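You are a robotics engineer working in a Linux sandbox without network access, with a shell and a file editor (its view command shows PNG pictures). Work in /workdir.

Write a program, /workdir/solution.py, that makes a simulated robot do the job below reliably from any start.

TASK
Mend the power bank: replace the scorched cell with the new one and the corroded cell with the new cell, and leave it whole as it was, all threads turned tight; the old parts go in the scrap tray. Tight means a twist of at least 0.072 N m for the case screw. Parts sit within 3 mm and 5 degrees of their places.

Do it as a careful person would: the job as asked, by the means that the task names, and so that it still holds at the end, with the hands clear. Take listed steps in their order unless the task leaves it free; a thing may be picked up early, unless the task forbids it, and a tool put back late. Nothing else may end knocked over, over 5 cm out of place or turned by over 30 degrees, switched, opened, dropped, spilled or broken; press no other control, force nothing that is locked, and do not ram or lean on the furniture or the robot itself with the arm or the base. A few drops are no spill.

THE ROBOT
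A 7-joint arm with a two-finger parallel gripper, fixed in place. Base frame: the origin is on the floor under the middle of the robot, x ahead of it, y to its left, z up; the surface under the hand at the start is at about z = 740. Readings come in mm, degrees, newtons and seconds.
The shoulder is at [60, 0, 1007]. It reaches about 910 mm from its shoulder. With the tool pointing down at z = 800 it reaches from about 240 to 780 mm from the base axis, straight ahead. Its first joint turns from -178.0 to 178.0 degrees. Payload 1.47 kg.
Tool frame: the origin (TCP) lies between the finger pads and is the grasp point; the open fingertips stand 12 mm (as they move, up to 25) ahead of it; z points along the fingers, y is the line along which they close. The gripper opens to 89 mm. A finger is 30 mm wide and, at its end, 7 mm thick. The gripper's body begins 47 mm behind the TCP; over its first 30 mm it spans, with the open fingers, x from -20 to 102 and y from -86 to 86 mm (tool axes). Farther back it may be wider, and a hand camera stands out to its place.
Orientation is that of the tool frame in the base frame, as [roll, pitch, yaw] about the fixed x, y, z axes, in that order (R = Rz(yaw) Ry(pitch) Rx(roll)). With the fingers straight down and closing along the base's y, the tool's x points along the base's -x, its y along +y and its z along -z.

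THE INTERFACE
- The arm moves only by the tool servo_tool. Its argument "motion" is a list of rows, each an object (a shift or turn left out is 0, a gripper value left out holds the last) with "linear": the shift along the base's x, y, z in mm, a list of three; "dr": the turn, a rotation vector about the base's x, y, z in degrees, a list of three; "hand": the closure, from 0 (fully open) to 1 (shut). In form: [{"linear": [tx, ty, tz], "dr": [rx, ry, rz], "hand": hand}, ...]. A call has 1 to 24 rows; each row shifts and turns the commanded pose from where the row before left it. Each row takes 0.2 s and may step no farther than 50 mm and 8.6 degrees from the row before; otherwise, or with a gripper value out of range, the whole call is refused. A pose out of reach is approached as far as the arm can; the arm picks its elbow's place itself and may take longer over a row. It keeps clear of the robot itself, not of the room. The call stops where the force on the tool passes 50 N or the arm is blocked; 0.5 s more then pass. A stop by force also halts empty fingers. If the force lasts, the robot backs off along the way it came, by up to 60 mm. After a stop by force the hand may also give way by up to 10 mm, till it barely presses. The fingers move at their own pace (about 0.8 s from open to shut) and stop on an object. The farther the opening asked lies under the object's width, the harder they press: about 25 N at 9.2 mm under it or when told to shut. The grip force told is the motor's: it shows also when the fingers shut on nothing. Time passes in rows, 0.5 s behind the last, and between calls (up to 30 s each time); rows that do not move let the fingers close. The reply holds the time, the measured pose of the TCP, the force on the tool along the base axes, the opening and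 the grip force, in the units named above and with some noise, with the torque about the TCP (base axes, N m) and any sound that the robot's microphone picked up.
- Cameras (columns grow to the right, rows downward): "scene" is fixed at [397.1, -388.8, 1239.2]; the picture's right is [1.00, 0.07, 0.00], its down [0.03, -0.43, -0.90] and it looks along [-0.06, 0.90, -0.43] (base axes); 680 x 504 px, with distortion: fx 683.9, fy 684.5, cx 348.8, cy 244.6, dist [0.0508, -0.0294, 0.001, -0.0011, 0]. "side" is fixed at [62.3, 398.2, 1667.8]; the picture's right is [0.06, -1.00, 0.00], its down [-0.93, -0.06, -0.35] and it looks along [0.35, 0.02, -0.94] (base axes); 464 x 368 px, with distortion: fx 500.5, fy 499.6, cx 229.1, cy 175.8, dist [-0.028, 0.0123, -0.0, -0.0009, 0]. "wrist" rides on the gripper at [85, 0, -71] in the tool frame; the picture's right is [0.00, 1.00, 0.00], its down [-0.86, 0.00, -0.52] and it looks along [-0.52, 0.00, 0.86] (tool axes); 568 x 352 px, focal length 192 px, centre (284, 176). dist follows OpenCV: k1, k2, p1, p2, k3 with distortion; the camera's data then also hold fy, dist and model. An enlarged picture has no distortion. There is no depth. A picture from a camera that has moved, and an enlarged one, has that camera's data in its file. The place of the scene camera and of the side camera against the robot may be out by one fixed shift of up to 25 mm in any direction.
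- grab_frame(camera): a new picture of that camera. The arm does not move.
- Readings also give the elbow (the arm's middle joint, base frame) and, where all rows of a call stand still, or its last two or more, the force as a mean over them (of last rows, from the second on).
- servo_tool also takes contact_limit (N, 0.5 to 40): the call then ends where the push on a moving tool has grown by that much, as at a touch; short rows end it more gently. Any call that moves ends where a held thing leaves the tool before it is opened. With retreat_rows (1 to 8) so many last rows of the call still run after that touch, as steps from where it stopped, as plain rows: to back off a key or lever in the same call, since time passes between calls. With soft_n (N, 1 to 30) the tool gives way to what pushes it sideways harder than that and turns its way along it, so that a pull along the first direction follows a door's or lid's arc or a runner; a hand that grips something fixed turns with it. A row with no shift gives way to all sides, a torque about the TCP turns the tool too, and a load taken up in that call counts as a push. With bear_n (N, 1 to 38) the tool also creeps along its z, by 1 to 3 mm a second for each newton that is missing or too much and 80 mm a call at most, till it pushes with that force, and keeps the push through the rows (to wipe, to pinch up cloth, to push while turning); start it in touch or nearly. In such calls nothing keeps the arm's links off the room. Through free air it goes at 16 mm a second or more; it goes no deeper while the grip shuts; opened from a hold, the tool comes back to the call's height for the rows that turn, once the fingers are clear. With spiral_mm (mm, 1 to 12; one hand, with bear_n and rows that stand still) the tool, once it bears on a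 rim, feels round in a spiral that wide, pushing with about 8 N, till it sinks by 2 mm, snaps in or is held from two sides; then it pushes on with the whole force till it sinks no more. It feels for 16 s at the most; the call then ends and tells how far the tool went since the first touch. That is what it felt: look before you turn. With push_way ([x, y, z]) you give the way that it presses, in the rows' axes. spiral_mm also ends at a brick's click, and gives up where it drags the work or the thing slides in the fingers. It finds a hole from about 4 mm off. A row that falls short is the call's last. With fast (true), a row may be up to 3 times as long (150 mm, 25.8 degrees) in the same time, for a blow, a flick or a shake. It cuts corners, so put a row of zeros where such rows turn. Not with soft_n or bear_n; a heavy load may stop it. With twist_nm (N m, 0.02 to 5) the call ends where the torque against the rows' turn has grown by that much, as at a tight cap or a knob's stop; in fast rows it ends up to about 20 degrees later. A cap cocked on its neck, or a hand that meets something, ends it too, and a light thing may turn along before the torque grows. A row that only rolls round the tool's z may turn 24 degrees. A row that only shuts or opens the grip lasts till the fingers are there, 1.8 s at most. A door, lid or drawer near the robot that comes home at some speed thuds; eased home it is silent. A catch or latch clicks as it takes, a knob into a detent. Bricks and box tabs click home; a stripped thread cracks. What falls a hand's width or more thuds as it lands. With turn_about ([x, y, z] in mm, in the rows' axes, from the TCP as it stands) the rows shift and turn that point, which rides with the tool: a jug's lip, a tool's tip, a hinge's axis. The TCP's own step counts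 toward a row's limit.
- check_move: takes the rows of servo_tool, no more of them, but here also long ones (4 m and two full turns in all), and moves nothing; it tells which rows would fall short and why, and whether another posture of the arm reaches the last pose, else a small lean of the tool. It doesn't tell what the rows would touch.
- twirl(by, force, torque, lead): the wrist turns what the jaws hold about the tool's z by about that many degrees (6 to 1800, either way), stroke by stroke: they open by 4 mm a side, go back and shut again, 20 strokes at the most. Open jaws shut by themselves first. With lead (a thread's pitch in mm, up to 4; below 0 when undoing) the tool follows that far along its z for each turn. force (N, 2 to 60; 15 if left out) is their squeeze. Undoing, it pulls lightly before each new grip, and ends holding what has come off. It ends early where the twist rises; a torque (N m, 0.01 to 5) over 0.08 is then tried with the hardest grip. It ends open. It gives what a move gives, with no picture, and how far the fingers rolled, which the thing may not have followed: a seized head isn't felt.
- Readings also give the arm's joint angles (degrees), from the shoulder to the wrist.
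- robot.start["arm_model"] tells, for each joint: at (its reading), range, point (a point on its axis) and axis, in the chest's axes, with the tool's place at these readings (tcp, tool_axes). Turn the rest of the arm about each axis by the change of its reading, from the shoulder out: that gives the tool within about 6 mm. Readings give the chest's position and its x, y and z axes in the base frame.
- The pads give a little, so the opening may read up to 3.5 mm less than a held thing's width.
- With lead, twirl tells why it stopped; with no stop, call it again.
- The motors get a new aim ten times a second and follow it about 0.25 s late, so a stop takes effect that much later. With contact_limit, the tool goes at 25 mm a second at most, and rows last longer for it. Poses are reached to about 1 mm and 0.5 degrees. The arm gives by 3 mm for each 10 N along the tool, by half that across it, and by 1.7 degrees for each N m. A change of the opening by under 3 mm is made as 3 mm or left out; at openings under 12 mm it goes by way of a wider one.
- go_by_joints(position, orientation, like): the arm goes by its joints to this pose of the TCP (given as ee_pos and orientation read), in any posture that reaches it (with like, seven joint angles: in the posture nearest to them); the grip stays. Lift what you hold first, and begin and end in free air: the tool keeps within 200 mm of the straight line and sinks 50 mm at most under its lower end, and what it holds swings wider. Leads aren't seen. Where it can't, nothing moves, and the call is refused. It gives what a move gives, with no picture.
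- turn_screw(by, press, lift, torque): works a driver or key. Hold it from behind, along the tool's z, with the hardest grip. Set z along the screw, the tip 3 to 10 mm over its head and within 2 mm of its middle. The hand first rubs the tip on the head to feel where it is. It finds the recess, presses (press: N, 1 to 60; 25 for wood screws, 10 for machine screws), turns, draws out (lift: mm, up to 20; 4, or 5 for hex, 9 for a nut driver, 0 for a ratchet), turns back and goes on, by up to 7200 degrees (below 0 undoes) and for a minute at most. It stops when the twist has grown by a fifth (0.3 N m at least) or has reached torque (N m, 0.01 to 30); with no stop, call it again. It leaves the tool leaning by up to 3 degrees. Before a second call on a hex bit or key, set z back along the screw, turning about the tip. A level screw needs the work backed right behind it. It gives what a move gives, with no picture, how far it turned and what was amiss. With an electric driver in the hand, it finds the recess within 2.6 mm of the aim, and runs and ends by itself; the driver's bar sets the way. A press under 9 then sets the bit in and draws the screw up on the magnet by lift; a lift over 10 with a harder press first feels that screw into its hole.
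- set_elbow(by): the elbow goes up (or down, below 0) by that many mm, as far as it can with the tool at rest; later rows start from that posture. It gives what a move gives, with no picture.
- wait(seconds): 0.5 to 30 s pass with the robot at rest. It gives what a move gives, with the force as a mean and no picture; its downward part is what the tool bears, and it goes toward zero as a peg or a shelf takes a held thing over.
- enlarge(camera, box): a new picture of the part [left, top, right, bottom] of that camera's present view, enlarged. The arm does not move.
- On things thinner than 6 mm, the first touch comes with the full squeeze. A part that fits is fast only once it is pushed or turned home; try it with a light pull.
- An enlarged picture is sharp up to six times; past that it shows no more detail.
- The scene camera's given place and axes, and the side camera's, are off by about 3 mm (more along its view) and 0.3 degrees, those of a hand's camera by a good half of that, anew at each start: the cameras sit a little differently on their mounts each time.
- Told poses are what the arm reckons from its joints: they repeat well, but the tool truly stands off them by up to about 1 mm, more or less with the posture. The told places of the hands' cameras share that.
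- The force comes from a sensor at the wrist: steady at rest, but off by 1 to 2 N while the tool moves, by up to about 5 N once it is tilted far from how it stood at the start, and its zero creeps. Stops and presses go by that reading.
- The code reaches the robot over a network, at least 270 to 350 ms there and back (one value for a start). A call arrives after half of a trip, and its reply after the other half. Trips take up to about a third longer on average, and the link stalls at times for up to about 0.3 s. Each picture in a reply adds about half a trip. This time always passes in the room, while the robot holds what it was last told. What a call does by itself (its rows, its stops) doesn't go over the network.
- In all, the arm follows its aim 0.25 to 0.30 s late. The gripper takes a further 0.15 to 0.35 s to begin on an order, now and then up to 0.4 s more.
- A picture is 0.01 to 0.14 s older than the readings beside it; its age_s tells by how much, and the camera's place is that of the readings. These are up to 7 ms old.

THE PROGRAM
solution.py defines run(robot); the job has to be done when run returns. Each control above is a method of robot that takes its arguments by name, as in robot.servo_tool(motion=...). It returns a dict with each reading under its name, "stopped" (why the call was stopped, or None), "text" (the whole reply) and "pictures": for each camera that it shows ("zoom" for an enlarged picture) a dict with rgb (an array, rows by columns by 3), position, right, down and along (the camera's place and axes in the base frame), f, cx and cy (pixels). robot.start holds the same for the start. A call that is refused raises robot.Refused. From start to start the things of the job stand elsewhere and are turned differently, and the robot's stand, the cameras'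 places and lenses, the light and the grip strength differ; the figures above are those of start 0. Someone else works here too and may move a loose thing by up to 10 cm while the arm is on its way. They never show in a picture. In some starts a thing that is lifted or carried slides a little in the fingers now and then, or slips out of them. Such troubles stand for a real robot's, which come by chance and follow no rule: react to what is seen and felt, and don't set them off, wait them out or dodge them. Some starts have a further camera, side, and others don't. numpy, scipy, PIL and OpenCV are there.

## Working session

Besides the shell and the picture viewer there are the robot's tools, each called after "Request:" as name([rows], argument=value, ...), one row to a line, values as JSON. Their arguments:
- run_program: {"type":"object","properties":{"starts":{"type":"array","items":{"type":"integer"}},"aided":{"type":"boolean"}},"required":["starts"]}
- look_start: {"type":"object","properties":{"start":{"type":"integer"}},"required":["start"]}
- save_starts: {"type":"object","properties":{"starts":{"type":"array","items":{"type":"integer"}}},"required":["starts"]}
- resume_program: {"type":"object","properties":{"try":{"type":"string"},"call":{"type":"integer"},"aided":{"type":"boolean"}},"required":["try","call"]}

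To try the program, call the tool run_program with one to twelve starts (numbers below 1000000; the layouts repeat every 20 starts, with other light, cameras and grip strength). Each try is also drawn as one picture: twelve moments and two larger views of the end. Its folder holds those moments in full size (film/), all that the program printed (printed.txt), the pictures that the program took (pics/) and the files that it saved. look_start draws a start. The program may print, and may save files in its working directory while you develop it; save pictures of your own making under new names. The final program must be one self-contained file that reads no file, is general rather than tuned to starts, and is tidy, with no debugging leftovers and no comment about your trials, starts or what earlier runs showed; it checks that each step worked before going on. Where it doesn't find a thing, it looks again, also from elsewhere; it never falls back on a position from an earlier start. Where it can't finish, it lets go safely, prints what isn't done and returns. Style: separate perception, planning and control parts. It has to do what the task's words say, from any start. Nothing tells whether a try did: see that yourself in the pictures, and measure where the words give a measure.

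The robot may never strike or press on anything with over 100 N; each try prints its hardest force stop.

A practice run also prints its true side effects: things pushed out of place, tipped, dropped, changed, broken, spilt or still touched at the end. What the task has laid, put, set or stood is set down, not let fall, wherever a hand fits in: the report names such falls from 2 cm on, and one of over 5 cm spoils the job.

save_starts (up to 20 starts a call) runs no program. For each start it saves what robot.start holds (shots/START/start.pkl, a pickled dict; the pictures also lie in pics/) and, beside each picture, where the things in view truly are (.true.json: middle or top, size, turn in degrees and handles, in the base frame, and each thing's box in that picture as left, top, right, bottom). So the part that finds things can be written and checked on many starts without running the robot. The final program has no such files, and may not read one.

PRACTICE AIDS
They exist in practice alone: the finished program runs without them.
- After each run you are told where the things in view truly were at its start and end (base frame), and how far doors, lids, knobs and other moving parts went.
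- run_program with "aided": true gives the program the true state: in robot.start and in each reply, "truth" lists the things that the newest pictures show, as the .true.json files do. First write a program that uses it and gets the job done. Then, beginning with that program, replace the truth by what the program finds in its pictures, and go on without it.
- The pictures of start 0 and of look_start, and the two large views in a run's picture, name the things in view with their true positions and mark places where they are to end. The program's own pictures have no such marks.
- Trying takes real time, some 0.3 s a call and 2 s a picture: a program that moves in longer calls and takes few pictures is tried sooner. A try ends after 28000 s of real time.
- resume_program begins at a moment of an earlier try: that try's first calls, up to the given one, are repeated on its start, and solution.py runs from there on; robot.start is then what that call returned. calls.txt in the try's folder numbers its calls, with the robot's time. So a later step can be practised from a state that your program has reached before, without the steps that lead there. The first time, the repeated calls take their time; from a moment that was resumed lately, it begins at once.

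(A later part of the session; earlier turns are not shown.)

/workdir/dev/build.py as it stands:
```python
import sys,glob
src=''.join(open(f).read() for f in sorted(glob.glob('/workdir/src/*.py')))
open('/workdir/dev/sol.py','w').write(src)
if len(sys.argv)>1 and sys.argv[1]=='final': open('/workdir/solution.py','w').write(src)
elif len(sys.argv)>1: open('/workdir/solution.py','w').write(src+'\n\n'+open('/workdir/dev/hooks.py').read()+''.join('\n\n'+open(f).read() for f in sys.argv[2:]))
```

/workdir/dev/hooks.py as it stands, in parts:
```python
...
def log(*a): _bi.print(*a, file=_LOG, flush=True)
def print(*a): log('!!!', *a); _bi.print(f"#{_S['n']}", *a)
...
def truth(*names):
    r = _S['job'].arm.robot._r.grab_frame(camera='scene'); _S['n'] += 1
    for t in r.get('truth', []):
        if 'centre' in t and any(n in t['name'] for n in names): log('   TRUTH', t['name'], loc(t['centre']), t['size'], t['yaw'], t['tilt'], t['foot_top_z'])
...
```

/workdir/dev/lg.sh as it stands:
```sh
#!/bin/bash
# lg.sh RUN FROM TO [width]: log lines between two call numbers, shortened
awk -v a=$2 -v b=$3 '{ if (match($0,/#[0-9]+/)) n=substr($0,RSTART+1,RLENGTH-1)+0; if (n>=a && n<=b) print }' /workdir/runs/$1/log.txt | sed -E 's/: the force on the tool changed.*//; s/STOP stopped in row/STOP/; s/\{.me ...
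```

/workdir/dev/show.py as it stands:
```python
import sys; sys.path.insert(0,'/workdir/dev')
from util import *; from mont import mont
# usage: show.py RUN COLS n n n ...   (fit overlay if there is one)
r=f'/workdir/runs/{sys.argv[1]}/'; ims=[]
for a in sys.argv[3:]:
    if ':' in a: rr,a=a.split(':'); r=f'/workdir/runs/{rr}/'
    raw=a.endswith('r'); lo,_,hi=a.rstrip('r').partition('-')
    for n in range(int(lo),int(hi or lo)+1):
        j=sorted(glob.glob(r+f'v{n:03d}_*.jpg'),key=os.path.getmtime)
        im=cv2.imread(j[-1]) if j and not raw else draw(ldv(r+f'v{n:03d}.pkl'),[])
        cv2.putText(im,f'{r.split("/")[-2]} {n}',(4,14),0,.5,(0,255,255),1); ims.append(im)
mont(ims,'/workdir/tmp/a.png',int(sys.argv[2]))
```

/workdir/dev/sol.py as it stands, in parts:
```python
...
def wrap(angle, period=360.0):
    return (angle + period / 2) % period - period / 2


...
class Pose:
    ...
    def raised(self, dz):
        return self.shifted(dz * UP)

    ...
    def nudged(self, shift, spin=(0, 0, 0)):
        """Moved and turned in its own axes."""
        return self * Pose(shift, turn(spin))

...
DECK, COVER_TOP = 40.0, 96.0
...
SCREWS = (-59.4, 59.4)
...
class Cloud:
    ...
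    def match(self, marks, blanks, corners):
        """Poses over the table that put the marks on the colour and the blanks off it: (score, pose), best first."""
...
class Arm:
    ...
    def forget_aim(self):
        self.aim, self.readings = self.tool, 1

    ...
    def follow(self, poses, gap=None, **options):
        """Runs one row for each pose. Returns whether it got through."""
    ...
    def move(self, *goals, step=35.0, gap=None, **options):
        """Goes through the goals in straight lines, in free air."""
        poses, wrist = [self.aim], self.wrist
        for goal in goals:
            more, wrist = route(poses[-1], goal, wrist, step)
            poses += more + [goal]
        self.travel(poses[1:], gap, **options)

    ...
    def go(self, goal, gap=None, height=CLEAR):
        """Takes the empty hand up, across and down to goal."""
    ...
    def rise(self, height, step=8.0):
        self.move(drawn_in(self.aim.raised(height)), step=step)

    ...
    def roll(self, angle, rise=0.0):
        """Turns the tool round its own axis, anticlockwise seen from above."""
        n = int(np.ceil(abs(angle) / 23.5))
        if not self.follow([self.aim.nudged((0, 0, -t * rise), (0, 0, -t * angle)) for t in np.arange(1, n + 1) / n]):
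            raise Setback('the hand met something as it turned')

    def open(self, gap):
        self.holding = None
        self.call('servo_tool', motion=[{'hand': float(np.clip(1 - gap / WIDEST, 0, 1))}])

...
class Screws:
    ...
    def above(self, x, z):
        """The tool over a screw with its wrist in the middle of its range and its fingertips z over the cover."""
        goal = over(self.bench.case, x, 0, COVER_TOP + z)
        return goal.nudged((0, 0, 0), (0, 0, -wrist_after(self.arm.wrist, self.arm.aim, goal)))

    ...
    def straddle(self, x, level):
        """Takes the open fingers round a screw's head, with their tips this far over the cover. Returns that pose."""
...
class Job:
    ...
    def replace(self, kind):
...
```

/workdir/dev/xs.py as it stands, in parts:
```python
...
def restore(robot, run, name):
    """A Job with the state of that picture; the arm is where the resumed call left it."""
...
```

```bash
cd /workdir && python3 - <<'EOF'
import re
for run in ('044','045','047'):
    print('==',run)
    out=[];last=None
    for l in open(f'runs/{run}_start99/log.txt'):
        m=re.match(r'#(\d+) \d+s (\S*) .*y(-?[\d.]+) t.*T \[[^,]*, [^,]*, ([^\]]*)\] g ([\d.]+) ([\d.]+)',l)
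        if m:
            if last: out.append(last)
            last=f"#{m[1]} {m[2][:8]} y{m[3]} Tz{m[4]} g{m[5]}/{m[6]}"+(' '+l.split('STOP')[1][:60] if 'STOP' in l else '')+(' '+l[l.index('{'):].strip()[:50] if 'rolled' in l else '')
        m=re.match(r'\s+TRUTH case screw .*\] (-?[\d.]+) \d',l)
        if m and last: last+=' '+m[1]
    out.append(last); print('\n'.join(out[:46]))
EOF
for d in runs/04[238]* runs/050*; do grep -m1 "open<shut<grasp" $d/log.txt | sed -E 's/.* g ([0-9.]+) ([0-9.]+).*/\2/' ; done | sort -n | tr '\n' ' '
```

```text
== 044
#2  y138.4 Tz-0.04 g33.5/28.0  the twist has grown {'turned': 0.0}
 -177.0 -157.0
#4 rise y138.4 Tz-0.05 g33.5/28.7
#5 carry<me y-180.0 Tz-0.04 g33.5/27.8
#6 feel<mea y-180.0 Tz-0.04 g33.5/28.1
#7 feel<mea y179.9 Tz-0.04 g33.5/27.8  stopped in row 8: the force on the tool changed by as much 
#8 rise<mea y179.9 Tz-0.04 g33.5/27.7
#10 carry y179.9 Tz-0.04 g33.5/28.1
#11  y179.9 Tz-0.04 g33.5/27.8
#12  y127.9 Tz-0.04 g33.5/28.2  the twist has grown {'turned': 3.0}
 172.0 -157.0
#14 rise y127.8 Tz-0.04 g33.5/28.2
#15 carry<me y179.9 Tz-0.04 g33.5/28.4
#16 feel<mea y179.9 Tz-0.04 g33.5/27.5
#17 feel<mea y179.9 Tz-0.04 g33.5/27.8  stopped in row 7: the force on the tool changed by as much 
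#18 rise<mea y179.9 Tz-0.05 g33.5/27.8
#20 carry y179.9 Tz-0.05 g33.5/27.9
#21  y179.9 Tz-0.04 g33.5/27.7
#22  y117.3 Tz-0.04 g33.5/27.7  the twist has grown {'turned': 4.0}
 161.0 -157.0
#24 rise y117.2 Tz-0.05 g33.5/28.4
#25 carry<me y179.7 Tz-0.05 g33.5/28.0
#26 feel<mea y179.7 Tz-0.05 g33.5/27.7
#27 feel<mea y179.7 Tz-0.05 g33.5/27.0  stopped in row 7: the force on the tool changed by as much 
#28 rise<mea y179.7 Tz-0.05 g33.5/27.6
#30 carry y-179.8 Tz-0.05 g33.5/27.6
#31  y-179.8 Tz-0.05 g33.5/28.4
#32  y106.9 Tz-0.05 g33.5/27.7  the twist has grown {'turned': 3.0}
 152.0 -157.0
#34 rise y106.7 Tz-0.05 g33.5/28.1
#35 carry<me y179.5 Tz-0.05 g33.5/28.1
#36 feel<mea y-180.0 Tz-0.05 g33.5/27.4
#37 feel<mea y-180.0 Tz-0.04 g33.5/27.9  stopped in row 6: the force on the tool changed by as much 
#38 rise<mea y-180.0 Tz-0.05 g33.5/28.2
#40 carry y-180.0 Tz-0.05 g33.5/28.1
#41  y-180.0 Tz-0.05 g33.5/27.5
#42 settle y-180.0 Tz-0.05 g33.5/27.4
#43  y100.6 Tz-0.05 g33.5/28.1  the twist has grown {'turned': 3.0}
 144.0 -157.0
#45 rise y100.3 Tz-0.06 g33.5/27.8
#46 carry<me y179.7 Tz-0.05 g33.5/27.9
#47 feel<mea y179.7 Tz-0.05 g33.5/28.2
#48 feel<mea y179.7 Tz-0.04 g33.5/27.4  stopped in row 6: the force on the tool changed by as much 
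#49 rise<mea y179.7 Tz-0.05 g33.5/27.9
#51 carry y-179.9 Tz-0.06 g33.5/27.8
#52  y-180.0 Tz-0.06 g33.5/27.8
#53 settle y-180.0 Tz-0.06 g33.5/27.4
#54  y88.3 Tz-0.05 g33.5/27.5  the twist has grown {'turned': 3.0}
 134.0 -157.0
#56 rise y88.3 Tz-0.05 g33.5/27.9
#57 carry<me y179.5 Tz-0.05 g33.5/27.3
#58 feel<mea y179.5 Tz-0.04 g33.5/27.6
== 045
#2 go y74.7 Tz-0.03 g16.1/0.0
#3  y74.2 Tz-0.03 g16.1/0.1
#4  y74.2 Tz-0.03 g16.1/0.0
#5 settle y74.2 Tz-0.03 g16.1/0.1
#6 settle y74.2 Tz-0.03 g16.1/0.2
#7  y-45.8 Tz-0.03 g14.8/0.0 {'fingers rolled': 120.0, 'strokes': 2} -168.0 -179.0
#9  y-45.6 Tz-0.04 g14.8/0.1 {'fingers rolled': 120.0, 'strokes': 2} -168.0 180.0
#11 rise y-45.6 Tz-0.04 g14.8/0.0
#12 go y89.2 Tz-0.04 g14.8/0.0
#13  y89.2 Tz-0.04 g14.8/0.1
#14  y89.2 Tz-0.04 g14.8/0.1
#15 settle y89.2 Tz-0.04 g14.8/0.0
#16  y-30.6 Tz-0.03 g14.8/0.1 {'fingers rolled': 120.0, 'strokes': 2} 178.0 -180.0
#18  y10.0 Tz-0.04 g14.8/0.0  the twist at the wrist rose to the torque asked for {'finge {'fingers rolled': 107.0, 'strokes': 3} 176.0 -180.0
#20 rise y10.1 Tz-0.04 g14.8/0.1
== 047
#2 go y74.7 Tz-0.04 g16.1/0.0
#3  y74.2 Tz-0.03 g16.1/0.1
#4  y74.2 Tz-0.03 g16.1/0.1
#5 settle y74.2 Tz-0.03 g16.1/0.0
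#6 settle y74.2 Tz-0.03 g16.1/0.1
#7 settle y74.2 Tz-0.03 g16.1/0.0
#8 roll y174.4 Tz-0.04 g16.1/0.0
#9 rest y174.1 Tz-0.04 g16.1/0.1
#10 open<shu y174.1 Tz-0.03 g8.8/27.8
#11 rest y174.1 Tz-0.03 g8.8/27.2
#12  y169.6 Tz-0.03 g8.8/27.9 -168.0
#14  y164.4 Tz-0.03 g8.8/27.9 -168.0
#16  y159.4 Tz-0.02 g8.8/27.9 -168.0
#18  y154.4 Tz-0.01 g8.8/28.1 -168.0
#20  y149.6 Tz-0.02 g8.8/27.8 -168.0
#22  y144.4 Tz-0.03 g8.8/27.6 -168.0
#24  y139.6 Tz-0.02 g8.8/27.6 -168.0
#26  y134.4 Tz-0.01 g8.8/27.7 -168.0
#28  y129.3 Tz-0.01 g8.8/28.2 -168.0 -174.0
#30  y124.5 Tz-0.02 g8.8/28.1 -168.0 -175.0
#32  y104.6 Tz-0.04 g8.8/28.0 -168.0 -177.0
#34  y84.2 Tz-0.06 g8.8/27.7 -168.0
#36  y64.2 Tz-0.03 g8.8/28.0 -168.0
#38  y44.1 Tz-0.02 g8.8/27.8 -168.0
#40 rest y44.1 Tz-0.04 g8.8/27.0
#41 rest y44.1 Tz-0.04 g8.8/27.9
#42 open y44.1 Tz-0.04 g14.8/0.1
#43 rest y44.1 Tz-0.04 g14.8/0.0
#44 rise y44.1 Tz-0.04 g14.8/0.0
#45 go y90.0 Tz-0.03 g14.8/0.1
#46  y90.0 Tz-0.04 g14.8/0.1
#47  y89.5 Tz-0.04 g14.8/0.1
#48 settle y89.5 Tz-0.04 g14.8/0.0
#49 settle y89.5 Tz-0.04 g14.8/0.2
#50 roll y-170.2 Tz-0.03 g14.8/0.0
#51 rest y-170.3 Tz-0.04 g14.8/0.0
#52 open<shu y-170.4 Tz-0.05 g8.8/28.1
#53 rest y-170.3 Tz-0.04 g8.8/28.0
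#54  y-175.3 Tz-0.04 g0.0/22.0 -168.0 -178.0
#56  y-179.9 Tz-0.04 g0.0/21.8 -168.0 -178.0
#58  y174.7 Tz-0.04 g0.0/22.2 -168.0 -178.0
#60  y169.8 Tz-0.03 g0.0/21.9 -168.0 -178.0
#62  y164.9 Tz-0.04 g0.0/22.0 -168.0 -178.0
#64  y159.5 Tz-0.04 g0.0/21.9 -168.0 -178.0
#66  y154.8 Tz-0.04 g0.0/21.6 -168.0 -178.0
#68  y149.7 Tz-0.04 g0.0/21.8 -168.0 -178.0
19.9 19.9 20.0 20.2 21.0 21.1 21.6 21.7 21.8 22.6 23.1 24.9 25.8 25.9 26.5 26.7 26.8 26.9 27.4 27.5 27.5 27.6 27.6 27.6 27.6 27.6 27.7 27.7 27.7 27.7 27.8 27.8 27.8 27.8 27.8 27.9 27.9 27.9 27.9 28.0 28.0 28.1 28.2 28.2 28.3 28.4 28.6 28.8 
```

```bash
cd /workdir && ls runs/045_start99 | grep -v "^v0" ; cat runs/045_start99/calls.txt | tail -22 | cut -c1-200; grep -n "twist_nm" -r dev/*.py src_old src_028 tmp/*.py 2>/dev/null | cut -c1-200 | head; bash dev/lg.sh 050_start121 425 452 | grep -v "pic v"
```

```text
calls.txt
film
film.png
log.txt
pics
printed.txt
solution.py
430 998.4 s wait
431 999.8 s wait
432 1000.1 s grab_frame
433 1002.2 s servo_tool
434 1004.1 s servo_tool
435 1005.4 s servo_tool
436 1007.2 s servo_tool
437 1008.9 s servo_tool
438 1018.1 s twirl
439 1018.4 s grab_frame
440 1036.1 s twirl
441 1036.4 s grab_frame
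442 1038.5 s servo_tool
443 1043.5 s servo_tool
444 1045.4 s servo_tool
445 1046.7 s servo_tool
446 1048.4 s servo_tool
447 1058.5 s twirl
448 1058.9 s grab_frame
449 1088.7 s twirl
450 1089.1 s grab_frame
451 1091.2 s servo_tool
dev/sol_old.py:936:            if not arm.roll(-STROKE, -0.4, twist_nm=0.045):
dev/x3.py:16:        a = arm.aim; c = a(tip); ok = arm.follow([a.swung((0, 0, -2.5 * t), c) for t in range(1, 5)], bear_n=10, twist_nm=0.12)
src_old/f_job.py:106:            if not arm.roll(-STROKE, -0.4, twist_nm=0.045):
#425 972s measure_tip<with_driver<do_up [34.4 -61.78 140.] y169.3 t[12.8 -2.4] F [0. 0.3 -0.8] Tz 0.01 g 33.5 27.5 
#426 976s measure_tip<with_driver<do_up [3.02 -0.25 205.5] y179.8 t[14.2 0.2] F [-0.1 0.2 -1.] Tz 0.01 g 33.5 28.2 
#427 982s feel<measure_tip<with_driver [2.67 -0.04 181.1] y179.8 t[14.2 0.2] F [0.1 0.4 -1.] Tz 0.02 g 33.5 27.4 
#428 985s feel<measure_tip<with_driver [2.31 0.32 174.6] y179.8 t[14.2 0.2] F [0. 0.1 0.3] Tz 0.0 g 33.5 27.6 STOP 11
#429 986s rise<measure_tip<with_driver [2.38 0.25 177.3] y179.8 t[14.2 0.2] F [-0.1 0.2 -1.1] Tz 0.0 g 33.5 27.2 
 > find_tip [15.1 0.58 76.87]
#431 990s drive<with_driver<do_up [-60.55 -0.15 194.6] y-179.9 t[-12.4 0.6] F [0.2 0.2 -0.7] Tz -0.01 g 33.5 28.3 
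#432 991s drive<with_driver<do_up [-60.97 0.27 185.7] y-179.9 t[-12.4 0.6] F [0.1 0.1 -0.8] Tz 0.0 g 33.5 28.1 
#433 993s settle<drive<with_driver [-60.9 0.34 185.5] y-179.9 t[-12.4 0.5] F [0.2 0.2 -0.8] Tz -0.01 g 33.5 28.0 
#434 1063s drive<with_driver<do_up [-45.5 -1.85 174.7] y-49.7 t[-16.6 4.8] F [0.1 0.3 -0.7] Tz -0.02 g 33.5 27.9 {'turned': 61.0}
 text: t: 1063.2 | ... nt angles: [54.6, 28.5, -13.5, 88.7, -11.2, 68.1, 140.4] | elbow: [176.9, 143.9, 1240.2] | chest position: [-0.0, -0.0, 1006.9] | chest axes: [[1.0
#435 1065s rise<drive<with_driver [-45.43 -2.35 189.5] y-49.8 t[-16.6 4.8] F [-0.2 0.5 -0.8] Tz -0.02 g 33.5 28.3 
#436 1071s measure_tip<drive<with_driver [-23.15 -1.4 201.8] y68.1 t[3.9 -2.6] F [0.1 0.2 -0.7] Tz -0.01 g 33.5 28.0 
#437 1077s measure_tip<drive<with_driver [-1.86 -0.01 202.2] y179.7 t[-12. 0.4] F [-0.2 0.2 -0.8] Tz -0.02 g 33.5 28.1 
#438 1082s feel<measure_tip<drive [-1.36 0.62 178.] y179.7 t[-12. 0.4] F [0.1 0.2 -0.4] Tz -0.01 g 33.5 27.5 
#439 1085s feel<measure_tip<drive [-0.87 0.69 171.] y179.7 t[-12.1 0.4] F [0.2 0.4 0.7] Tz -0.01 g 33.5 27.6 STOP 11
#440 1087s rise<measure_tip<drive [-1.86 -0.01 173.9] y179.7 t[-12. 0.4] F [0.1 0.4 -0.7] Tz -0.02 g 33.5 28.0 
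 > find_tip None
#442 1090s measure_tip<drive<with_driver [-10.27 0.8 202.7] y-179.8 t[-12.2 0.8] F [0.1 0.2 -0.7] Tz -0.01 g 33.5 27.6 
#443 1096s feel<measure_tip<drive [-9.85 0.38 178.1] y-179.8 t[-12.3 0.8] F [0. 0.3 -0.6] Tz -0.01 g 33.5 27.8 
#444 1098s feel<measure_tip<drive [-10.06 0.87 171.1] y-179.8 t[-12.3 0.8] F [-0.1 0.3 0.2] Tz -0.01 g 33.5 27.8 STOP 10
#445 1100s rise<measure_tip<drive [-9.85 0.94 173.9] y-179.8 t[-12.2 0.8] F [0. 0.1 -0.8] Tz -0.01 g 33.5 27.0 
 > find_tip None
#447 1103s measure_tip<drive<with_driver [6.41 -0.55 202.6] y179.7 t[-11.8 0.3] F [0.1 0.3 -0.9] Tz -0.01 g 33.5 28.0 
#448 1109s feel<measure_tip<drive [6.13 -0.41 178.3] y179.7 t[-11.8 0.3] F [0.1 0.2 -0.7] Tz 0.0 g 33.5 27.5 
#449 1112s feel<measure_tip<drive [6.27 0.02 167.7] y179.7 t[-11.8 0.2] F [-0.1 1.1 0.3] Tz 0.0 g 33.5 27.5 STOP 14
#450 1114s rise<measure_tip<drive [6.76 -0.9 170.3] y179.7 t[-11.8 0.3] F [0. 0.3 -0.7] Tz -0.01 g 33.5 27.8 
 > find_tip None
!!! The screwdriver: its tip is not to be seen.
#452 1121s let_go<with_driver<do_up [18.21 -76.13 90.1] y144.9 t[0.7 -0.2] F [0. 0.3 -0.7] Tz 0.0 g 33.5 27.9 
```

```bash
cd /workdir && tail -16 runs/045_start99/solution.py; grep -n "twirl\|rolled" runs/045_start99/log.txt | cut -c1-330; grep -l "rolled" runs/*/log.txt runs/*/printed.txt 2>/dev/null | head -20; grep -h "rolled" runs/050*/log.txt | sed -E 's/\[[^]]*\]//g' | cut -c1-260
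```

```text
            truth('screw')
            arm.rise(15, 3)
            s.measure_tip(job.driver)
            start = s.upright(x, HEAD_HEIGHT + 7); c.carry(job.driver, start)
            goal = start * c.held.inv(); arm.move(goal, step=5); arm.settle(goal, 0.4)
    else:
        job = restore(robot, '043_start99', 63); arm, s, c = job.arm, job.screws, job.carrier
        truth('screw')
        for x, opts in ((SCREWS[1], dict(force=60, torque=0.15)), (SCREWS[0], dict(force=60, torque=0.079))):
            goal = s.above(x, finger_tip(HEAD_WIDTH))
            arm.go(goal.raised(16), 16, COVER_TOP + TABLE + 12)
            arm.move(goal.raised(2.4), step=4, contact_limit=4); arm.move(goal.raised(0.4)); arm.settle(goal.raised(0.4))
            for k in range(2):
                r = robot.twirl(by=120, **opts); arm.read(r); arm.forget_aim(); log(r['text'][:600])
                truth('screw')
            arm.rise(16, 5)
9:#7 1018s  [ 59.    -0.48 121.3 ] y-45.8 t[0.1 0.5] F [-0.1  1.1  0.6] T [-0.141, 0.0, -0.03] g 14.8 0.0 q7 120 q [22, 7, -1]  {'fingers rolled': 120.0, 'strokes': 2}
22:fingers rolled: 120.0
27:#9 1036s  [ 59.42  -0.34 121.2 ] y-45.6 t[0.  0.1] F [0.1 1.1 0.6] T [-0.12, 0.036, -0.04] g 14.8 0.1 q7 120 q [21, 7, -1]  {'fingers rolled': 120.0, 'strokes': 2}
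40:fingers rolled: 120.0
50:#16 1058s  [-60.57   1.48 121.8 ] y-30.6 t[-0.1 -0.1] F [0.1 0.8 0.6] T [-0.085, 0.043, -0.03] g 14.8 0.1 q7 120 q [29, 15, -1]  {'fingers rolled': 120.0, 'strokes': 2}
63:fingers rolled: 120.0
68:#18 1089s  [-60.64   0.56 121.2 ] y10.0 t[-0.1 -0. ] F [0.2 1.1 1. ] T [-0.113, 0.043, -0.04] g 14.8 0.0 q7 80 q [27, 17, -1] STOP the twist at the wrist rose to the torque asked for {'fingers rolled': 107.0, 'strokes': 3}
81:fingers rolled: 107.0
runs/004_start0/log.txt
runs/006_start0/log.txt
runs/013_start0/log.txt
runs/045_start99/log.txt
runs/049_start99/log.txt
runs/050_start118/log.txt
runs/050_start119/log.txt
runs/050_start121/log.txt
runs/050_start126/log.txt
#617 1483s wring<do_up  y45.1 t F  T  g 14.8 0.1 q7 56 q   {'fingers rolled': 240.0, 'strokes': 3}
#623 1513s wring<do_up  y26.2 t F  T  g 14.8 0.0 q7 59 q   {'fingers rolled': 240.0, 'strokes': 3}
#510 1170s wring<do_up  y27.4 t F  T  g 14.7 0.1 q7 62 q   {'fingers rolled': 240.0, 'strokes': 3}
#515 1198s wring<do_up  y13.7 t F  T  g 14.7 0.1 q7 60 q   {'fingers rolled': 240.0, 'strokes': 3}
#586 1500s wring<do_up  y30.5 t F  T  g 14.4 0.1 q7 58 q   {'fingers rolled': 240.0, 'strokes': 3}
#594 1533s wring<do_up  y17.3 t F  T  g 14.4 0.1 q7 58 q   {'fingers rolled': 240.0, 'strokes': 3}
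#481 1139s wring<do_up  y14.6 t F  T  g 14.8 0.0 q7 57 q   {'fingers rolled': 240.0, 'strokes': 3}
```

```bash
cd /workdir && grep -h "twirl" runs/00*/printed.txt runs/01*/printed.txt runs/00*/log.txt runs/01*/log.txt 2>/dev/null | cut -c1-300 | head -20; grep -h -A1 "choose_hold" runs/0[2-5]*/log.txt | grep -B1 "go<take<pick" | grep "82\.\|81\.[0-9]\]" | sed -E "s/.*\]\), ([0-9]+)\).*/\1/" | sort -n | uniq -c; for d in runs/0[2-5]*; do l=$(grep "choose_hold" $d/log.txt 2>/dev/null | grep " 106\.[0-9 ]*\]" | head -1 | sed -E "s/.*\]\), ([0-9]+)\).*/\1/"); [ -n "$l" ] && echo -n "$(basename $d | sed 's/_start/:/')=$l "; done
```

```text
twirl t 96.0 p [-58.9  -0.7 863.1] [-179.6, 0.2, 107.2] F [-0.3  0.4  0.1] T [-0.08, 0.02, 0.01] gap 12.9 0.0  {'mean force': [-0.02, 0.5, 0.01], 'fingers rolled': -680.0, 'strokes': 7}
twirl t 164.6 p [-59.3  -0.5 864.4] [-179.9, -0.4, -149.9] F [-0.2  0.4 -0.2] T [-0.08, 0.01, 0.01] gap 14.8 0.1  {'mean force': [-0.06, 0.48, -0.39], 'fingers rolled': -686.0, 'strokes': 6}
twirl t 227.8 p [-59.8  -0.1 866.8] [-179.0, -0.5, -149.3] F [-0.   0.3  0.1] T [-0.03, 0.04, 0.01] gap 14.8 0.1  {'mean force': [0.18, 0.25, -0.05], 'fingers rolled': -720.0, 'strokes': 5}
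twirl t 246.3 p [-59.3   0.2 872.3] [-179.4, -1.0, -109.2] F [-0.1 -0.   0.4] T [-0.01, -0.02, 0.01] gap 9.0 24.9 it has come off its thread and is still held {'fingers rolled': -220.0, 'strokes': 2}
twirl t 330.2 p [ 59.9  -0.3 863.2] [-179.4, -0.4, -124.3] F [0.2 0.2 0.4] T [-0.01, 0.05, 0.01] gap 15.2 0.1  {'mean force': [0.38, -0.05, 0.19], 'fingers rolled': -820.0, 'strokes': 6}
twirl t 406.6 p [ 59.6  -0.6 866.1] [-179.4, 0.1, -124.2] F [-0.3  0.3  0.5] T [-0.07, 0.02, 0.01] gap 14.8 0.1  {'mean force': [0.27, 0.26, 0.48], 'fingers rolled': -900.0, 'strokes': 6}
twirl t 458.0 p [ 59.4   0.1 871.4] [-179.3, 0.3, -108.7] F [-0.3  0.3  0.3] T [-0.06, 0.03, 0.01] gap 9.0 25.0 it has come off its thread and is still held {'fingers rolled': -540.0, 'strokes': 5}
twirl t 558.5 104 p [ 59.5   0.  861.2] [-179.8, 0.2, 162.2] F [-0.4  0.8  0.3] T [-0.1, 0.06, 0.01] gap 14.8 0.0 the twist at the wrist rose to the torque asked for {'mean force': [0.4, 0.76, 0.22], 'fingers rolled': 23.0, 'strokes': 2}
twirl t 568.3 111 p [ 59.5  -0.5 861.2] [179.6, 0.2, 72.2] F [-0.3  0.7  0.7] T [-0.09, 0.03, 0.01] gap 14.8 0.1  {'mean force': [0.15, 0.68, 0.48], 'fingers rolled': 90.0, 'strokes': 2}
twirl t 578.1 118 p [ 59.4  -0.4 861.2] [179.7, 0.0, -17.8] F [-0.   0.6  0.6] T [-0.05, 0.04, 0.01] gap 14.8 0.0  {'mean force': [0.27, 0.47, 0.41], 'fingers rolled': 90.0, 'strokes': 2}
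twirl t 587.0 126 p [ 59.3  -0.  861.2] [-179.7, -0.2, -107.7] F [-0.1  0.6  0.8] T [-0.06, 0.04, 0.01] gap 14.8 0.0  {'mean force': [0.3, 0.53, 0.65], 'fingers rolled': 90.0, 'strokes': 2}
twirl t 610.5 141 p [ 59.9  -0.5 861.3] [-179.8, -0.3, -78.0] F [-0.4  1.   0.4] T [-0.12, 0.06, 0.0] gap 14.4 0.0  {'mean force': [0.22, 0.86, 0.29], 'fingers rolled': 90.0, 'strokes': 2}
      1 #121 286s go<take<pick [ 59.27   0.2  144.4 ] y82.6 t[ 0. -0.] F [ 0.6  0.1 -0.1] T [-0.01, 0.1, 0.0] g 0.0 22.2 q7 -3 q [-7, -4, -1]  
      1 #122 276s go<take<pick [ 59.35   0.02 145.1 ] y82.5 t[ 0. -0.] F [ 0.   0.  -0.1] T [0.01, -0.01, -0.01] g 0.0 21.8 q7 -2 q [-7, -3, -1]  
      1 #126 280s go<take<pick [ 59.04   0.22 145.  ] y82.7 t[0.  0.1] F [-0.2 -0.  -0.4] T [-0.01, -0.04, 0.0] g 0.0 16.5 q7 -3 q [-7, -4, -1]  
      1 #218 495s go<take<pick [ 86.17 -82.91  60.7 ] y160.7 t[ 42.  -13.3] F [-0.1 -0.2  0. ] T [0.021, -0.007, -0.05] g 28.5 0.2 q7 -100 q [-42, 62, -10]  
      1 #751 1786s go<take<pick [111.36 -12.7   82.1 ] y-7.1 t[-18.8   3.3] F [-0.2 -0.2 -0.6] T [0.06, -0.05, 0.04] g 40.8 0.1 q7 100 q [-40, 14, -35]  
     45 0
      7 4
      1 8
      1 14
      1 45
      1 60
      3 90
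021:2=0 021:4=0 022:21=4 022:23=0 022:25=0 022:31=0 022:33=0 028:47=0 028:48=0 028:49=0 028:51=0 028:52=0 028:55=0 028:56=0 028:57=0 028:58=0 037:56=0 038:60=0 038:65=0 038:71=0 042:72=0 042:75=0 042:77=0 042:78=0 042:79=0 042:86=0 042:91=0 043:100=0 043:101=8 043:102=0 043:103=0 043:92=0 043:93=0 043:94=0 043:95=0 043:96=0 043:97=0 043:98=0 043:99=0 048:104=0 048:105=0 048:106=0 048:107=4 048:108=4 048:109=0 048:110=0 048:111=0 048:112=0 048:113=4 048:114=0 048:115=0 050:116=0 050:117=0 050:118=0 050:119=4 050:121=14 050:122=4 050:124=0 050:125=0 050:126=4 050:127=0 
```

```bash
cd /workdir && cat > dev/x11.py <<'EOF'
def _run0(robot):
    job = restore(robot, '043_start99', 63); arm, s = job.arm, job.screws
    job.cover.pose = job.bench.case.raised(DECK)
    def stroke(limit, steps=(3, 6, 10, 15, 20, 23.5, 23.5, 23.5, 23.5, 23.5)):
        a = arm.aim; y0 = arm.tool.yaw
        ok = arm.follow([a.nudged((0, 0, 0), (0, 0, t)) for t in np.cumsum(steps)], twist_nm=limit)
        log('   >> limit', limit, 'stopped', not ok, 'rolled %.0f' % wrap(y0 - arm.tool.yaw), 'gap', arm.gap)
        if not ok: log(_S['reply']['text'][:200].replace('\n', ' | '), _S['reply']['stopped'])
    truth('case screw')
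    arm.go(s.above(SCREWS[1], 50), 0)
    for limit in (0.02, 0.03, 0.05):
        arm.move(s.above(SCREWS[1], 50)); arm.roll(90)
        stroke(limit)
    for x, limits in ((SCREWS[1], (0.05, 0.075, 0.09, 0.1, 0.12, 0.15)), (SCREWS[0], (0.09, 0.09, 0.11, 0.13))):
        for limit in limits:
            s.straddle(x, 0.3); arm.roll(85)
            arm.open(0); log('   gap', arm.gap)
            stroke(limit)
            arm.open(15); arm.forget_aim()
            arm.rise(16, 5)
            truth('case screw')
EOF
python3 dev/build.py dev dev/xs.py dev/x11.py
```

```text
(no output)
```

Request:
resume_program(try="043_start99", call=429, aided=true)

```text
start 99: the program ran to its end; ended at 1219 s after 114 calls; force stops 0; side effects: none; picture: runs/051_start99/film.png
truly, at the start (base frame, mm): lower case middle [414.0, 258.0, 789.0], turned -45.0 degrees; circuit board middle [414.0, 258.0, 824.0], turned -45.0 degrees; top cover middle [414.0, 258.0, 808.0], turned -45.0 degrees; cell middle [549.0, 83.0, 776.0], turned -45.0 degrees; cell middle [592.0, 40.0, 776.0], turned -45.0 degrees; case screw middle [372.0, 300.0, 833.0], turned -45.0 degrees; case screw middle [456.0, 216.0, 833.0], turned -45.0 degrees; scrap tray top [249.0, 417.0, 742.0], turned -65.0 degrees; stubby screwdriver middle [613.0, 108.0, 792.0], turned -3.0 degrees
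truly, at the end (base frame, mm): lower case middle [414.0, 258.0, 789.0], turned -45.0 degrees; circuit board middle [413.0, 257.0, 824.0], turned -45.0 degrees; top cover middle [414.0, 257.0, 808.0], turned -45.0 degrees; case screw middle [372.0, 300.0, 833.0], turned 175.0 degrees; case screw middle [456.0, 216.0, 833.0], turned 177.0 degrees; scorched cell middle [238.0, 436.0, 774.0], turned -45.0 degrees; corroded cell middle [257.0, 397.0, 774.0], turned -45.0 degrees; scrap tray top [249.0, 417.0, 742.0], turned -65.0 degrees; scrap tray middle [249.0, 417.0, 755.0], turned -65.0 degrees; leaflet middle [649.0, 459.0, 873.0], turned -64.0 degrees; stubby screwdriver middle [613.0, 108.0, 792.0], turned -3.0 degrees
```

```bash
cd /workdir && grep -v "^#.*\(straddle\|rise\|roll\|go\)" runs/051_start99/log.txt | sed -E 's/TRUTH case screw .*\] (-?[0-9.]+) [0-9].*/screw \1/; s/ q7.*\] / /' | cut -c1-200 | head -120
```

```text
   screw -168.0
   screw -157.0
#3 1002s  [ 58.78  -0.97 145.9 ] y73.9 t[ 0.1 -0.1] F [-0.1  1.3  0.6] T [-0.148, 0.007, -0.03] g 0.0 23.2  
#5 1005s stroke [ 59.35  -0.97 146.1 ] y123.1 t[ 0.1 -0. ] F [-0.1  0.9  0.6] T [-0.113, 0.0, -0.03] g 0.0 22.6 STOP stopped in row 6: the torque grew by the amount asked; the commanded pose is now th
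   >> limit 0.02 stopped True rolled 41 gap 0.0
t: 1005.4 | ee_pos: [455.0, 215.4, 886.2] | orientation: [-179.9, -0.1, 78.2] | contact_force: [0.6, 0.7, 0.6] | ft_torque: [-0.08, 0.08, -0.03] | finger_gap: 0.0 | grip_force: 22.6 | joint angles: [1
#6 1008s  [ 58.43   0.09 146.  ] y73.7 t[ 0.1 -0.1] F [-0.1  1.1  0.7] T [-0.127, 0.0, -0.04] g 0.0 22.5  
#8 1013s stroke [ 59.21  -0.41 146.2 ] y-8.0 t[0.  0.1] F [-0.1  1.2  0.8] T [-0.141, 0.014, -0.04] g 0.0 23.2  
   >> limit 0.03 stopped False rolled 172 gap 0.0
#9 1016s  [ 58.57  -0.48 145.7 ] y74.1 t[-0.2  0.2] F [-0.4  1.3  0.8] T [-0.163, -0.035, -0.03] g 0.0 22.9  
#11 1021s stroke [ 59.49  -0.55 145.9 ] y-7.7 t[0.1 0.1] F [0.1 1.2 0.8] T [-0.134, 0.021, -0.04] g 0.0 22.7  
   >> limit 0.05 stopped False rolled 172 gap 0.0
#19 1036s open [ 58.79  -0.55 121.4 ] y159.4 t[-0.2 -0. ] F [0.3 1.6 0.8] T [-0.127, 0.028, -0.03] g 8.8 28.1  
   gap 8.8
#20 1038s stroke [ 59.21  -0.41 121.4 ] y142.9 t[-0.1  0.1] F [0.1 1.2 1. ] T [-0.12, 0.021, -0.06] g 8.8 28.1 STOP stopped in row 4: the torque grew by the amount asked; the commanded pose is now the
   >> limit 0.05 stopped True rolled 16 gap 8.8
t: 1038.1 | ee_pos: [455.3, 215.9, 861.5] | orientation: [180.0, 0.1, 98.0] | contact_force: [0.9, 0.8, 1.0] | ft_torque: [-0.07, 0.1, -0.06] | finger_gap: 8.8 | grip_force: 28.1 | joint angles: [11.9
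#21 1040s open [ 59.21  -0.41 121.4 ] y142.9 t[-0.1  0.1] F [0.  1.1 0.8] T [-0.12, 0.021, -0.04] g 14.8 0.1  
   screw -168.0
   screw -171.0
#29 1054s open [ 58.93  -0.83 122.  ] y159.7 t[-0.1 -0.1] F [0.8 1.8 0.8] T [-0.12, 0.036, -0.04] g 8.8 28.2  
   gap 8.8
#30 1056s stroke [ 58.64  -0.12 121.7 ] y137.1 t[-0.2 -0.1] F [1.1 1.6 0.8] T [-0.12, 0.007, -0.06] g 8.8 27.9 STOP stopped in row 5: the torque grew by the amount asked; the commanded pose is now the
   >> limit 0.075 stopped True rolled 23 gap 8.8
t: 1056.2 | ee_pos: [455.1, 216.5, 861.8] | orientation: [179.8, 0.1, 92.2] | contact_force: [1.9, 0.3, 0.8] | ft_torque: [-0.08, 0.09, -0.06] | finger_gap: 8.8 | grip_force: 27.9 | joint angles: [11.
#31 1058s open [ 58.57  -0.19 121.7 ] y137.2 t[-0.2 -0.1] F [0.3 1.3 0.8] T [-0.155, 0.057, -0.04] g 14.8 0.1  
   screw -168.0
   screw -171.0
#38 1070s open [ 59.14  -0.48 121.3 ] y159.6 t[-0.1 -0.2] F [0.4 1.6 0.8] T [-0.12, 0.007, -0.04] g 8.8 28.0  
   gap 8.8
#39 1074s stroke [ 59.    -0.34 121.2 ] y-11.9 t[ 0.3 -0.2] F [0.1 1.1 0.4] T [-0.085, 0.057, -0.05] g 8.8 27.9  
   >> limit 0.09 stopped False rolled 172 gap 8.8
#40 1076s open [ 59.    -0.34 121.2 ] y-11.8 t[ 0.3 -0.2] F [0.2 0.8 0.5] T [-0.085, 0.043, -0.04] g 14.8 0.1  
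   screw -168.0
   screw -180.0
#48 1090s open [ 59.07  -0.55 121.5 ] y158.9 t[ 0.1 -0. ] F [0.4 1.5 0.6] T [-0.113, 0.043, -0.05] g 8.8 28.5  
   gap 8.8
#49 1094s stroke [ 58.5   -0.69 121.2 ] y38.2 t[-0.3  0. ] F [0.4 1.1 0.6] T [-0.085, 0.028, -0.06] g 8.8 27.9 STOP stopped in row 9: the torque grew by the amount asked; the commanded pose is now the
   >> limit 0.1 stopped True rolled 121 gap 8.8
t: 1094.2 | ee_pos: [454.6, 216.2, 861.3] | orientation: [179.8, -0.2, -6.7] | contact_force: [1.0, 0.5, 0.6] | ft_torque: [-0.04, 0.08, -0.06] | finger_gap: 8.8 | grip_force: 27.9 | joint angles: [16
#50 1096s open [ 58.5   -0.69 121.2 ] y38.2 t[-0.3  0. ] F [0.  0.7 0.7] T [-0.078, 0.035, -0.04] g 14.8 0.1  
   screw -167.0
   screw 179.0
#58 1109s open [ 58.29  -0.19 121.7 ] y159.7 t[-0.1  0.1] F [0.1 1.4 0.6] T [-0.085, 0.028, -0.02] g 8.8 27.9  
   gap 8.8
#59 1112s stroke [ 58.79  -0.12 121.1 ] y-12.1 t[0.  0.2] F [0.  2.3 0.7] T [-0.071, 0.071, -0.07] g 8.8 28.2  
   >> limit 0.12 stopped False rolled 172 gap 8.8
#60 1114s open [ 58.79  -0.12 121.1 ] y-12.0 t[0.  0.2] F [0.4 1.2 0.7] T [-0.141, 0.071, -0.04] g 15.1 0.0  
   screw -168.0
   screw 178.0
#67 1127s open [ 58.64  -0.27 121.5 ] y159.2 t[-0.  -0.1] F [-0.1  0.8  0.9] T [-0.071, 0.0, -0.01] g 8.8 28.0  
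   gap 8.8
#68 1130s stroke [ 58.22  -0.26 121.2 ] y-12.3 t[ 0.1 -0.1] F [-0.3  1.   1. ] T [-0.085, 0.014, -0.03] g 8.8 27.5  
   >> limit 0.15 stopped False rolled 172 gap 8.8
#69 1132s open [ 58.22  -0.26 121.2 ] y-12.3 t[ 0.1 -0.1] F [-0.1  0.7  1. ] T [-0.071, 0.0, -0.04] g 15.6 0.1  
   screw -168.0
   screw 177.0
#76 1145s open [-59.73  -0.08 121.6 ] y174.5 t[0. 0.] F [-0.2  1.1  0.8] T [-0.05, -0.021, -0.04] g 8.8 27.4  
   gap 8.8
#77 1149s stroke [-59.73  -0.08 121.1 ] y42.0 t[ 0.1 -0.1] F [0.4 0.4 1.1] T [-0.12, -0.063, -0.06] g 8.8 28.0 STOP stopped in row 10: the torque grew by the amount asked; the commanded pose is now th
   >> limit 0.09 stopped True rolled 132 gap 8.8
t: 1148.9 | ee_pos: [371.3, 300.1, 861.2] | orientation: [-179.9, 0.0, -2.9] | contact_force: [0.6, 0.0, 1.1] | ft_torque: [-0.13, 0.04, -0.06] | finger_gap: 8.8 | grip_force: 28.0 | joint angles: [26
#78 1150s open [-60.36  -0.01 121.4 ] y42.0 t[ 0.1 -0.1] F [-0.3  1.   1. ] T [-0.099, -0.014, -0.05] g 14.8 0.1  
   screw -174.0
   screw 178.0
#86 1164s open [-60.08  -0.15 121.2 ] y173.6 t[0. 0.] F [-0.1  1.3  0.9] T [-0.106, 0.007, -0.03] g 8.8 27.7  
   gap 8.8
#87 1168s stroke [-59.8   -0.29 121.2 ] y1.9 t[ 0.1 -0.2] F [-0.1  1.8  0.7] T [-0.106, -0.021, -0.01] g 8.8 28.0  
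   >> limit 0.09 stopped False rolled 172 gap 8.8
#88 1170s open [-59.8   -0.43 121.1 ] y1.9 t[ 0.1 -0.2] F [-0.4  1.1  0.8] T [-0.113, -0.042, -0.05] g 14.3 0.0  
   screw 178.0
   screw 177.0
#96 1184s open [-60.01  -0.22 121.7 ] y174.0 t[0.  0.2] F [-0.1  1.4  0.7] T [-0.163, -0.021, -0.04] g 8.8 26.9  
   gap 8.8
#97 1188s stroke [-60.57   0.07 121.1 ] y2.3 t[0.2 0. ] F [-0.5  1.6  1. ] T [-0.163, 0.007, 0.0] g 8.8 27.6  
   >> limit 0.11 stopped False rolled 172 gap 8.8
#98 1190s open [-60.5    0.14 121.1 ] y2.3 t[0.2 0.1] F [-0.1  1.2  1. ] T [-0.148, 0.007, -0.05] g 14.3 0.1  
   screw 176.0
   screw 177.0
#109 1210s open [-60.08  -0.57 121.4 ] y173.7 t[-0.2  0.3] F [0.  2.  0.9] T [-0.191, 0.022, -0.05] g 8.8 27.9  
   gap 8.8
#110 1214s stroke [-60.15  -0.36 121.2 ] y2.4 t[ 0.1 -0.2] F [-1.4  2.1  1.1] T [-0.191, 0.007, 0.0] g 8.8 28.0  
   >> limit 0.13 stopped False rolled 171 gap 8.8
#111 1216s open [-60.01  -0.36 121.1 ] y2.4 t[ 0.1 -0.2] F [-0.1  1.5  1.1] T [-0.177, 0.007, -0.05] g 15.6 0.0  
   screw 175.0
   screw 177.0
END 1217.9
   part cover [412.9 258.1 808.1] [-0.61 -0.5  40.  ] y-0.1 t[0. 0.]
   part board [413.5 257.9 823.6] [-0.08 -0.18 76.01] y0.3 t[-0. -0.]
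   part cell [383.6 288.  782.6] [-42.44   0.04  10.  ] y-0.0 t[0. 0.]
   part scorched cell [237.8 436.2 774.6] [-250.4     2.08    2.  ] y-0.0 t[ 0. -0.]
   part cell [413.6 258.  782.6] [-0.04  0.03 10.  ] y-0.0 t[0. 0.]
   part corroded cell [256.6 397.7 774.6] [-209.85  -11.91    2.  ] y-0.0 t[ 0. -0.]
   part cell [443.7 228.1 782.6] [42.36  0.02 10.  ] y-0.0 t[0. 0.]
   part new cell [398.6 272.9 782.6] [-21.21  -0.02  10.01] y0.2 t[-0. -0.]
   part new cell [427.8 243.4 782.6] [20.31 -0.36 10.01] y0.2 t[-0. -0.]
   part screwdriver [610.1 100.8 792.1] [250.1   27.33   3.99] y89.9 t[0. 0.]
```

```bash
cd /workdir && bash dev/lg.sh 050_start121 408 430 | cut -c1-200; python3 dev/show.py 050_start121 2 65r 66r 67r 68r 2>&1 | tail -3
```

```text
#408 932s rise<twiddle<by_hand [59.73 0.32 137.7] y-47.5 t[-0.1 -0.2] F [0.1 0.2 -0.4] Tz -0.01 g 14.4 0.1 
#409 937s go<height<by_hand [59.52 0.96 136.3] y63.1 t[-0.2 0.] F [0. 0.3 -0.3] Tz -0.01 g 0.0 22.9 
#410 943s feel<height<by_hand [59.45 0.61 124.3] y63.1 t[-0.2 0.] F [-0.1 0.2 0.5] Tz 0.0 g 0.0 22.7 STOP 24
#411 944s rise<height<by_hand [59.45 0.89 134.5] y63.1 t[-0.2 0.] F [0.1 0.3 -0.2] Tz -0.01 g 0.0 22.3 
 > height 0.00018565962602679065
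#412 946s go<look_at_cover<with_driver [59.38 0.68 144.4] y63.1 t[-0.2 0.] F [0.2 0.4 -0.4] Tz 0.0 g 0.0 22.7 
#413 948s go<look_at_cover<with_driver [0.3 -50.09 159.6] y90.2 t[0.2 -0.1] F [-0.1 0.4 -0.1] Tz -0.01 g 0.0 22.8 
 #414 pic v063 sight<look_at_cover<with_driver f 446
 fit find_resting<sight<look_at_cover ['v063'] x [-0.4 0.1 -0. 0. -0. -0.46] share 0.99
 > find_resting [-0.44 0.14 40.01] y-0.0 t[-0. -0.]
#415 952s go<look_at_driver<with_driver [249.66 -58.86 150.2] y90.3 t[0.3 0.1] F [0. 0.3 -0.2] Tz -0.01 g 53.3 0.2 
 #416 pic v064 look_at_driver<with_driver<do_up f 488
 > find_cap [245.3 32.72 90.99] y100.9 t[0. 0.]
#417 953s go<look_at_driver<with_driver [244.88 -52.33 150.6] y89.8 t[0.3 0.1] F [0. 0.3 -0.1] Tz -0.01 g 53.3 0.0 
 #418 pic v065 look_at_driver<with_driver<do_up f 490
 > find_cap [245.27 32.9 90.99] y100.9 t[0. 0.]
 > choose_hold [('hold', array([-2.9, 0. , 81.6]), 14), '[250.4 25.1 4.06] y100.8 t[-3.4 5.1]', '[-0.44 0.14 106.] y180.0 t[0. 0.]']
#419 956s go<take<pick [245.75 24.53 143.1] y101.4 t[-0.6 -8.6] F [0.1 0.3 -0.4] Tz 0.0 g 53.3 0.0 
#420 958s take<pick<with_driver [245.61 24.39 143.3] y101.4 t[-0.6 -8.6] F [0.1 0.4 -0.2] Tz 0.0 g 53.3 0.1 
#421 961s reach<take<pick [245.77 29.34 88.7] y101.4 t[-0.6 -8.6] F [0.2 0.1 0.] Tz 0.0 g 53.3 0.0 
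#422 963s reach<take<pick [245.91 29.62 85.6] y101.4 t[-0.6 -8.6] F [0. 0.1 -0.1] Tz -0.01 g 53.3 0.0 
#423 965s open<shut<grasp [245.91 29.62 85.6] y101.4 t[-0.6 -8.6] F [0. 0.3 0.2] Tz 0.0 g 33.5 28.1 
#424 966s rise<take<pick [245.98 29.41 92.9] y101.4 t[-0.6 -8.6] F [0.2 0.4 -1.2] Tz 0.0 g 33.5 27.7 
#425 972s measure_tip<with_driver<do_up [34.4 -61.78 140.] y169.3 t[12.8 -2.4] F [0. 0.3 -0.8] Tz 0.01 g 33.5 27.5 
#426 976s measure_tip<with_driver<do_up [3.02 -0.25 205.5] y179.8 t[14.2 0.2] F [-0.1 0.2 -1.] Tz 0.01 g 33.5 28.2 
#427 982s feel<measure_tip<with_driver [2.67 -0.04 181.1] y179.8 t[14.2 0.2] F [0.1 0.4 -1.] Tz 0.02 g 33.5 27.4 
#428 985s feel<measure_tip<with_driver [2.31 0.32 174.6] y179.8 t[14.2 0.2] F [0. 0.1 0.3] Tz 0.0 g 33.5 27.6 STOP 11
#429 986s rise<measure_tip<with_driver [2.38 0.25 177.3] y179.8 t[14.2 0.2] F [-0.1 0.2 -1.1] Tz 0.0 g 33.5 27.2 
 #430 pic v066 measure_tip<with_driver<do_up f 1149
 > find_tip [15.1 0.58 76.87]
```

```bash
cd /workdir && python3 dev/show.py 050_start121 2 65r 66r && ls -la tmp/a.png
```

```text
-rw-r--r-- 1 agent agent 539828 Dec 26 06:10 tmp/a.png
```

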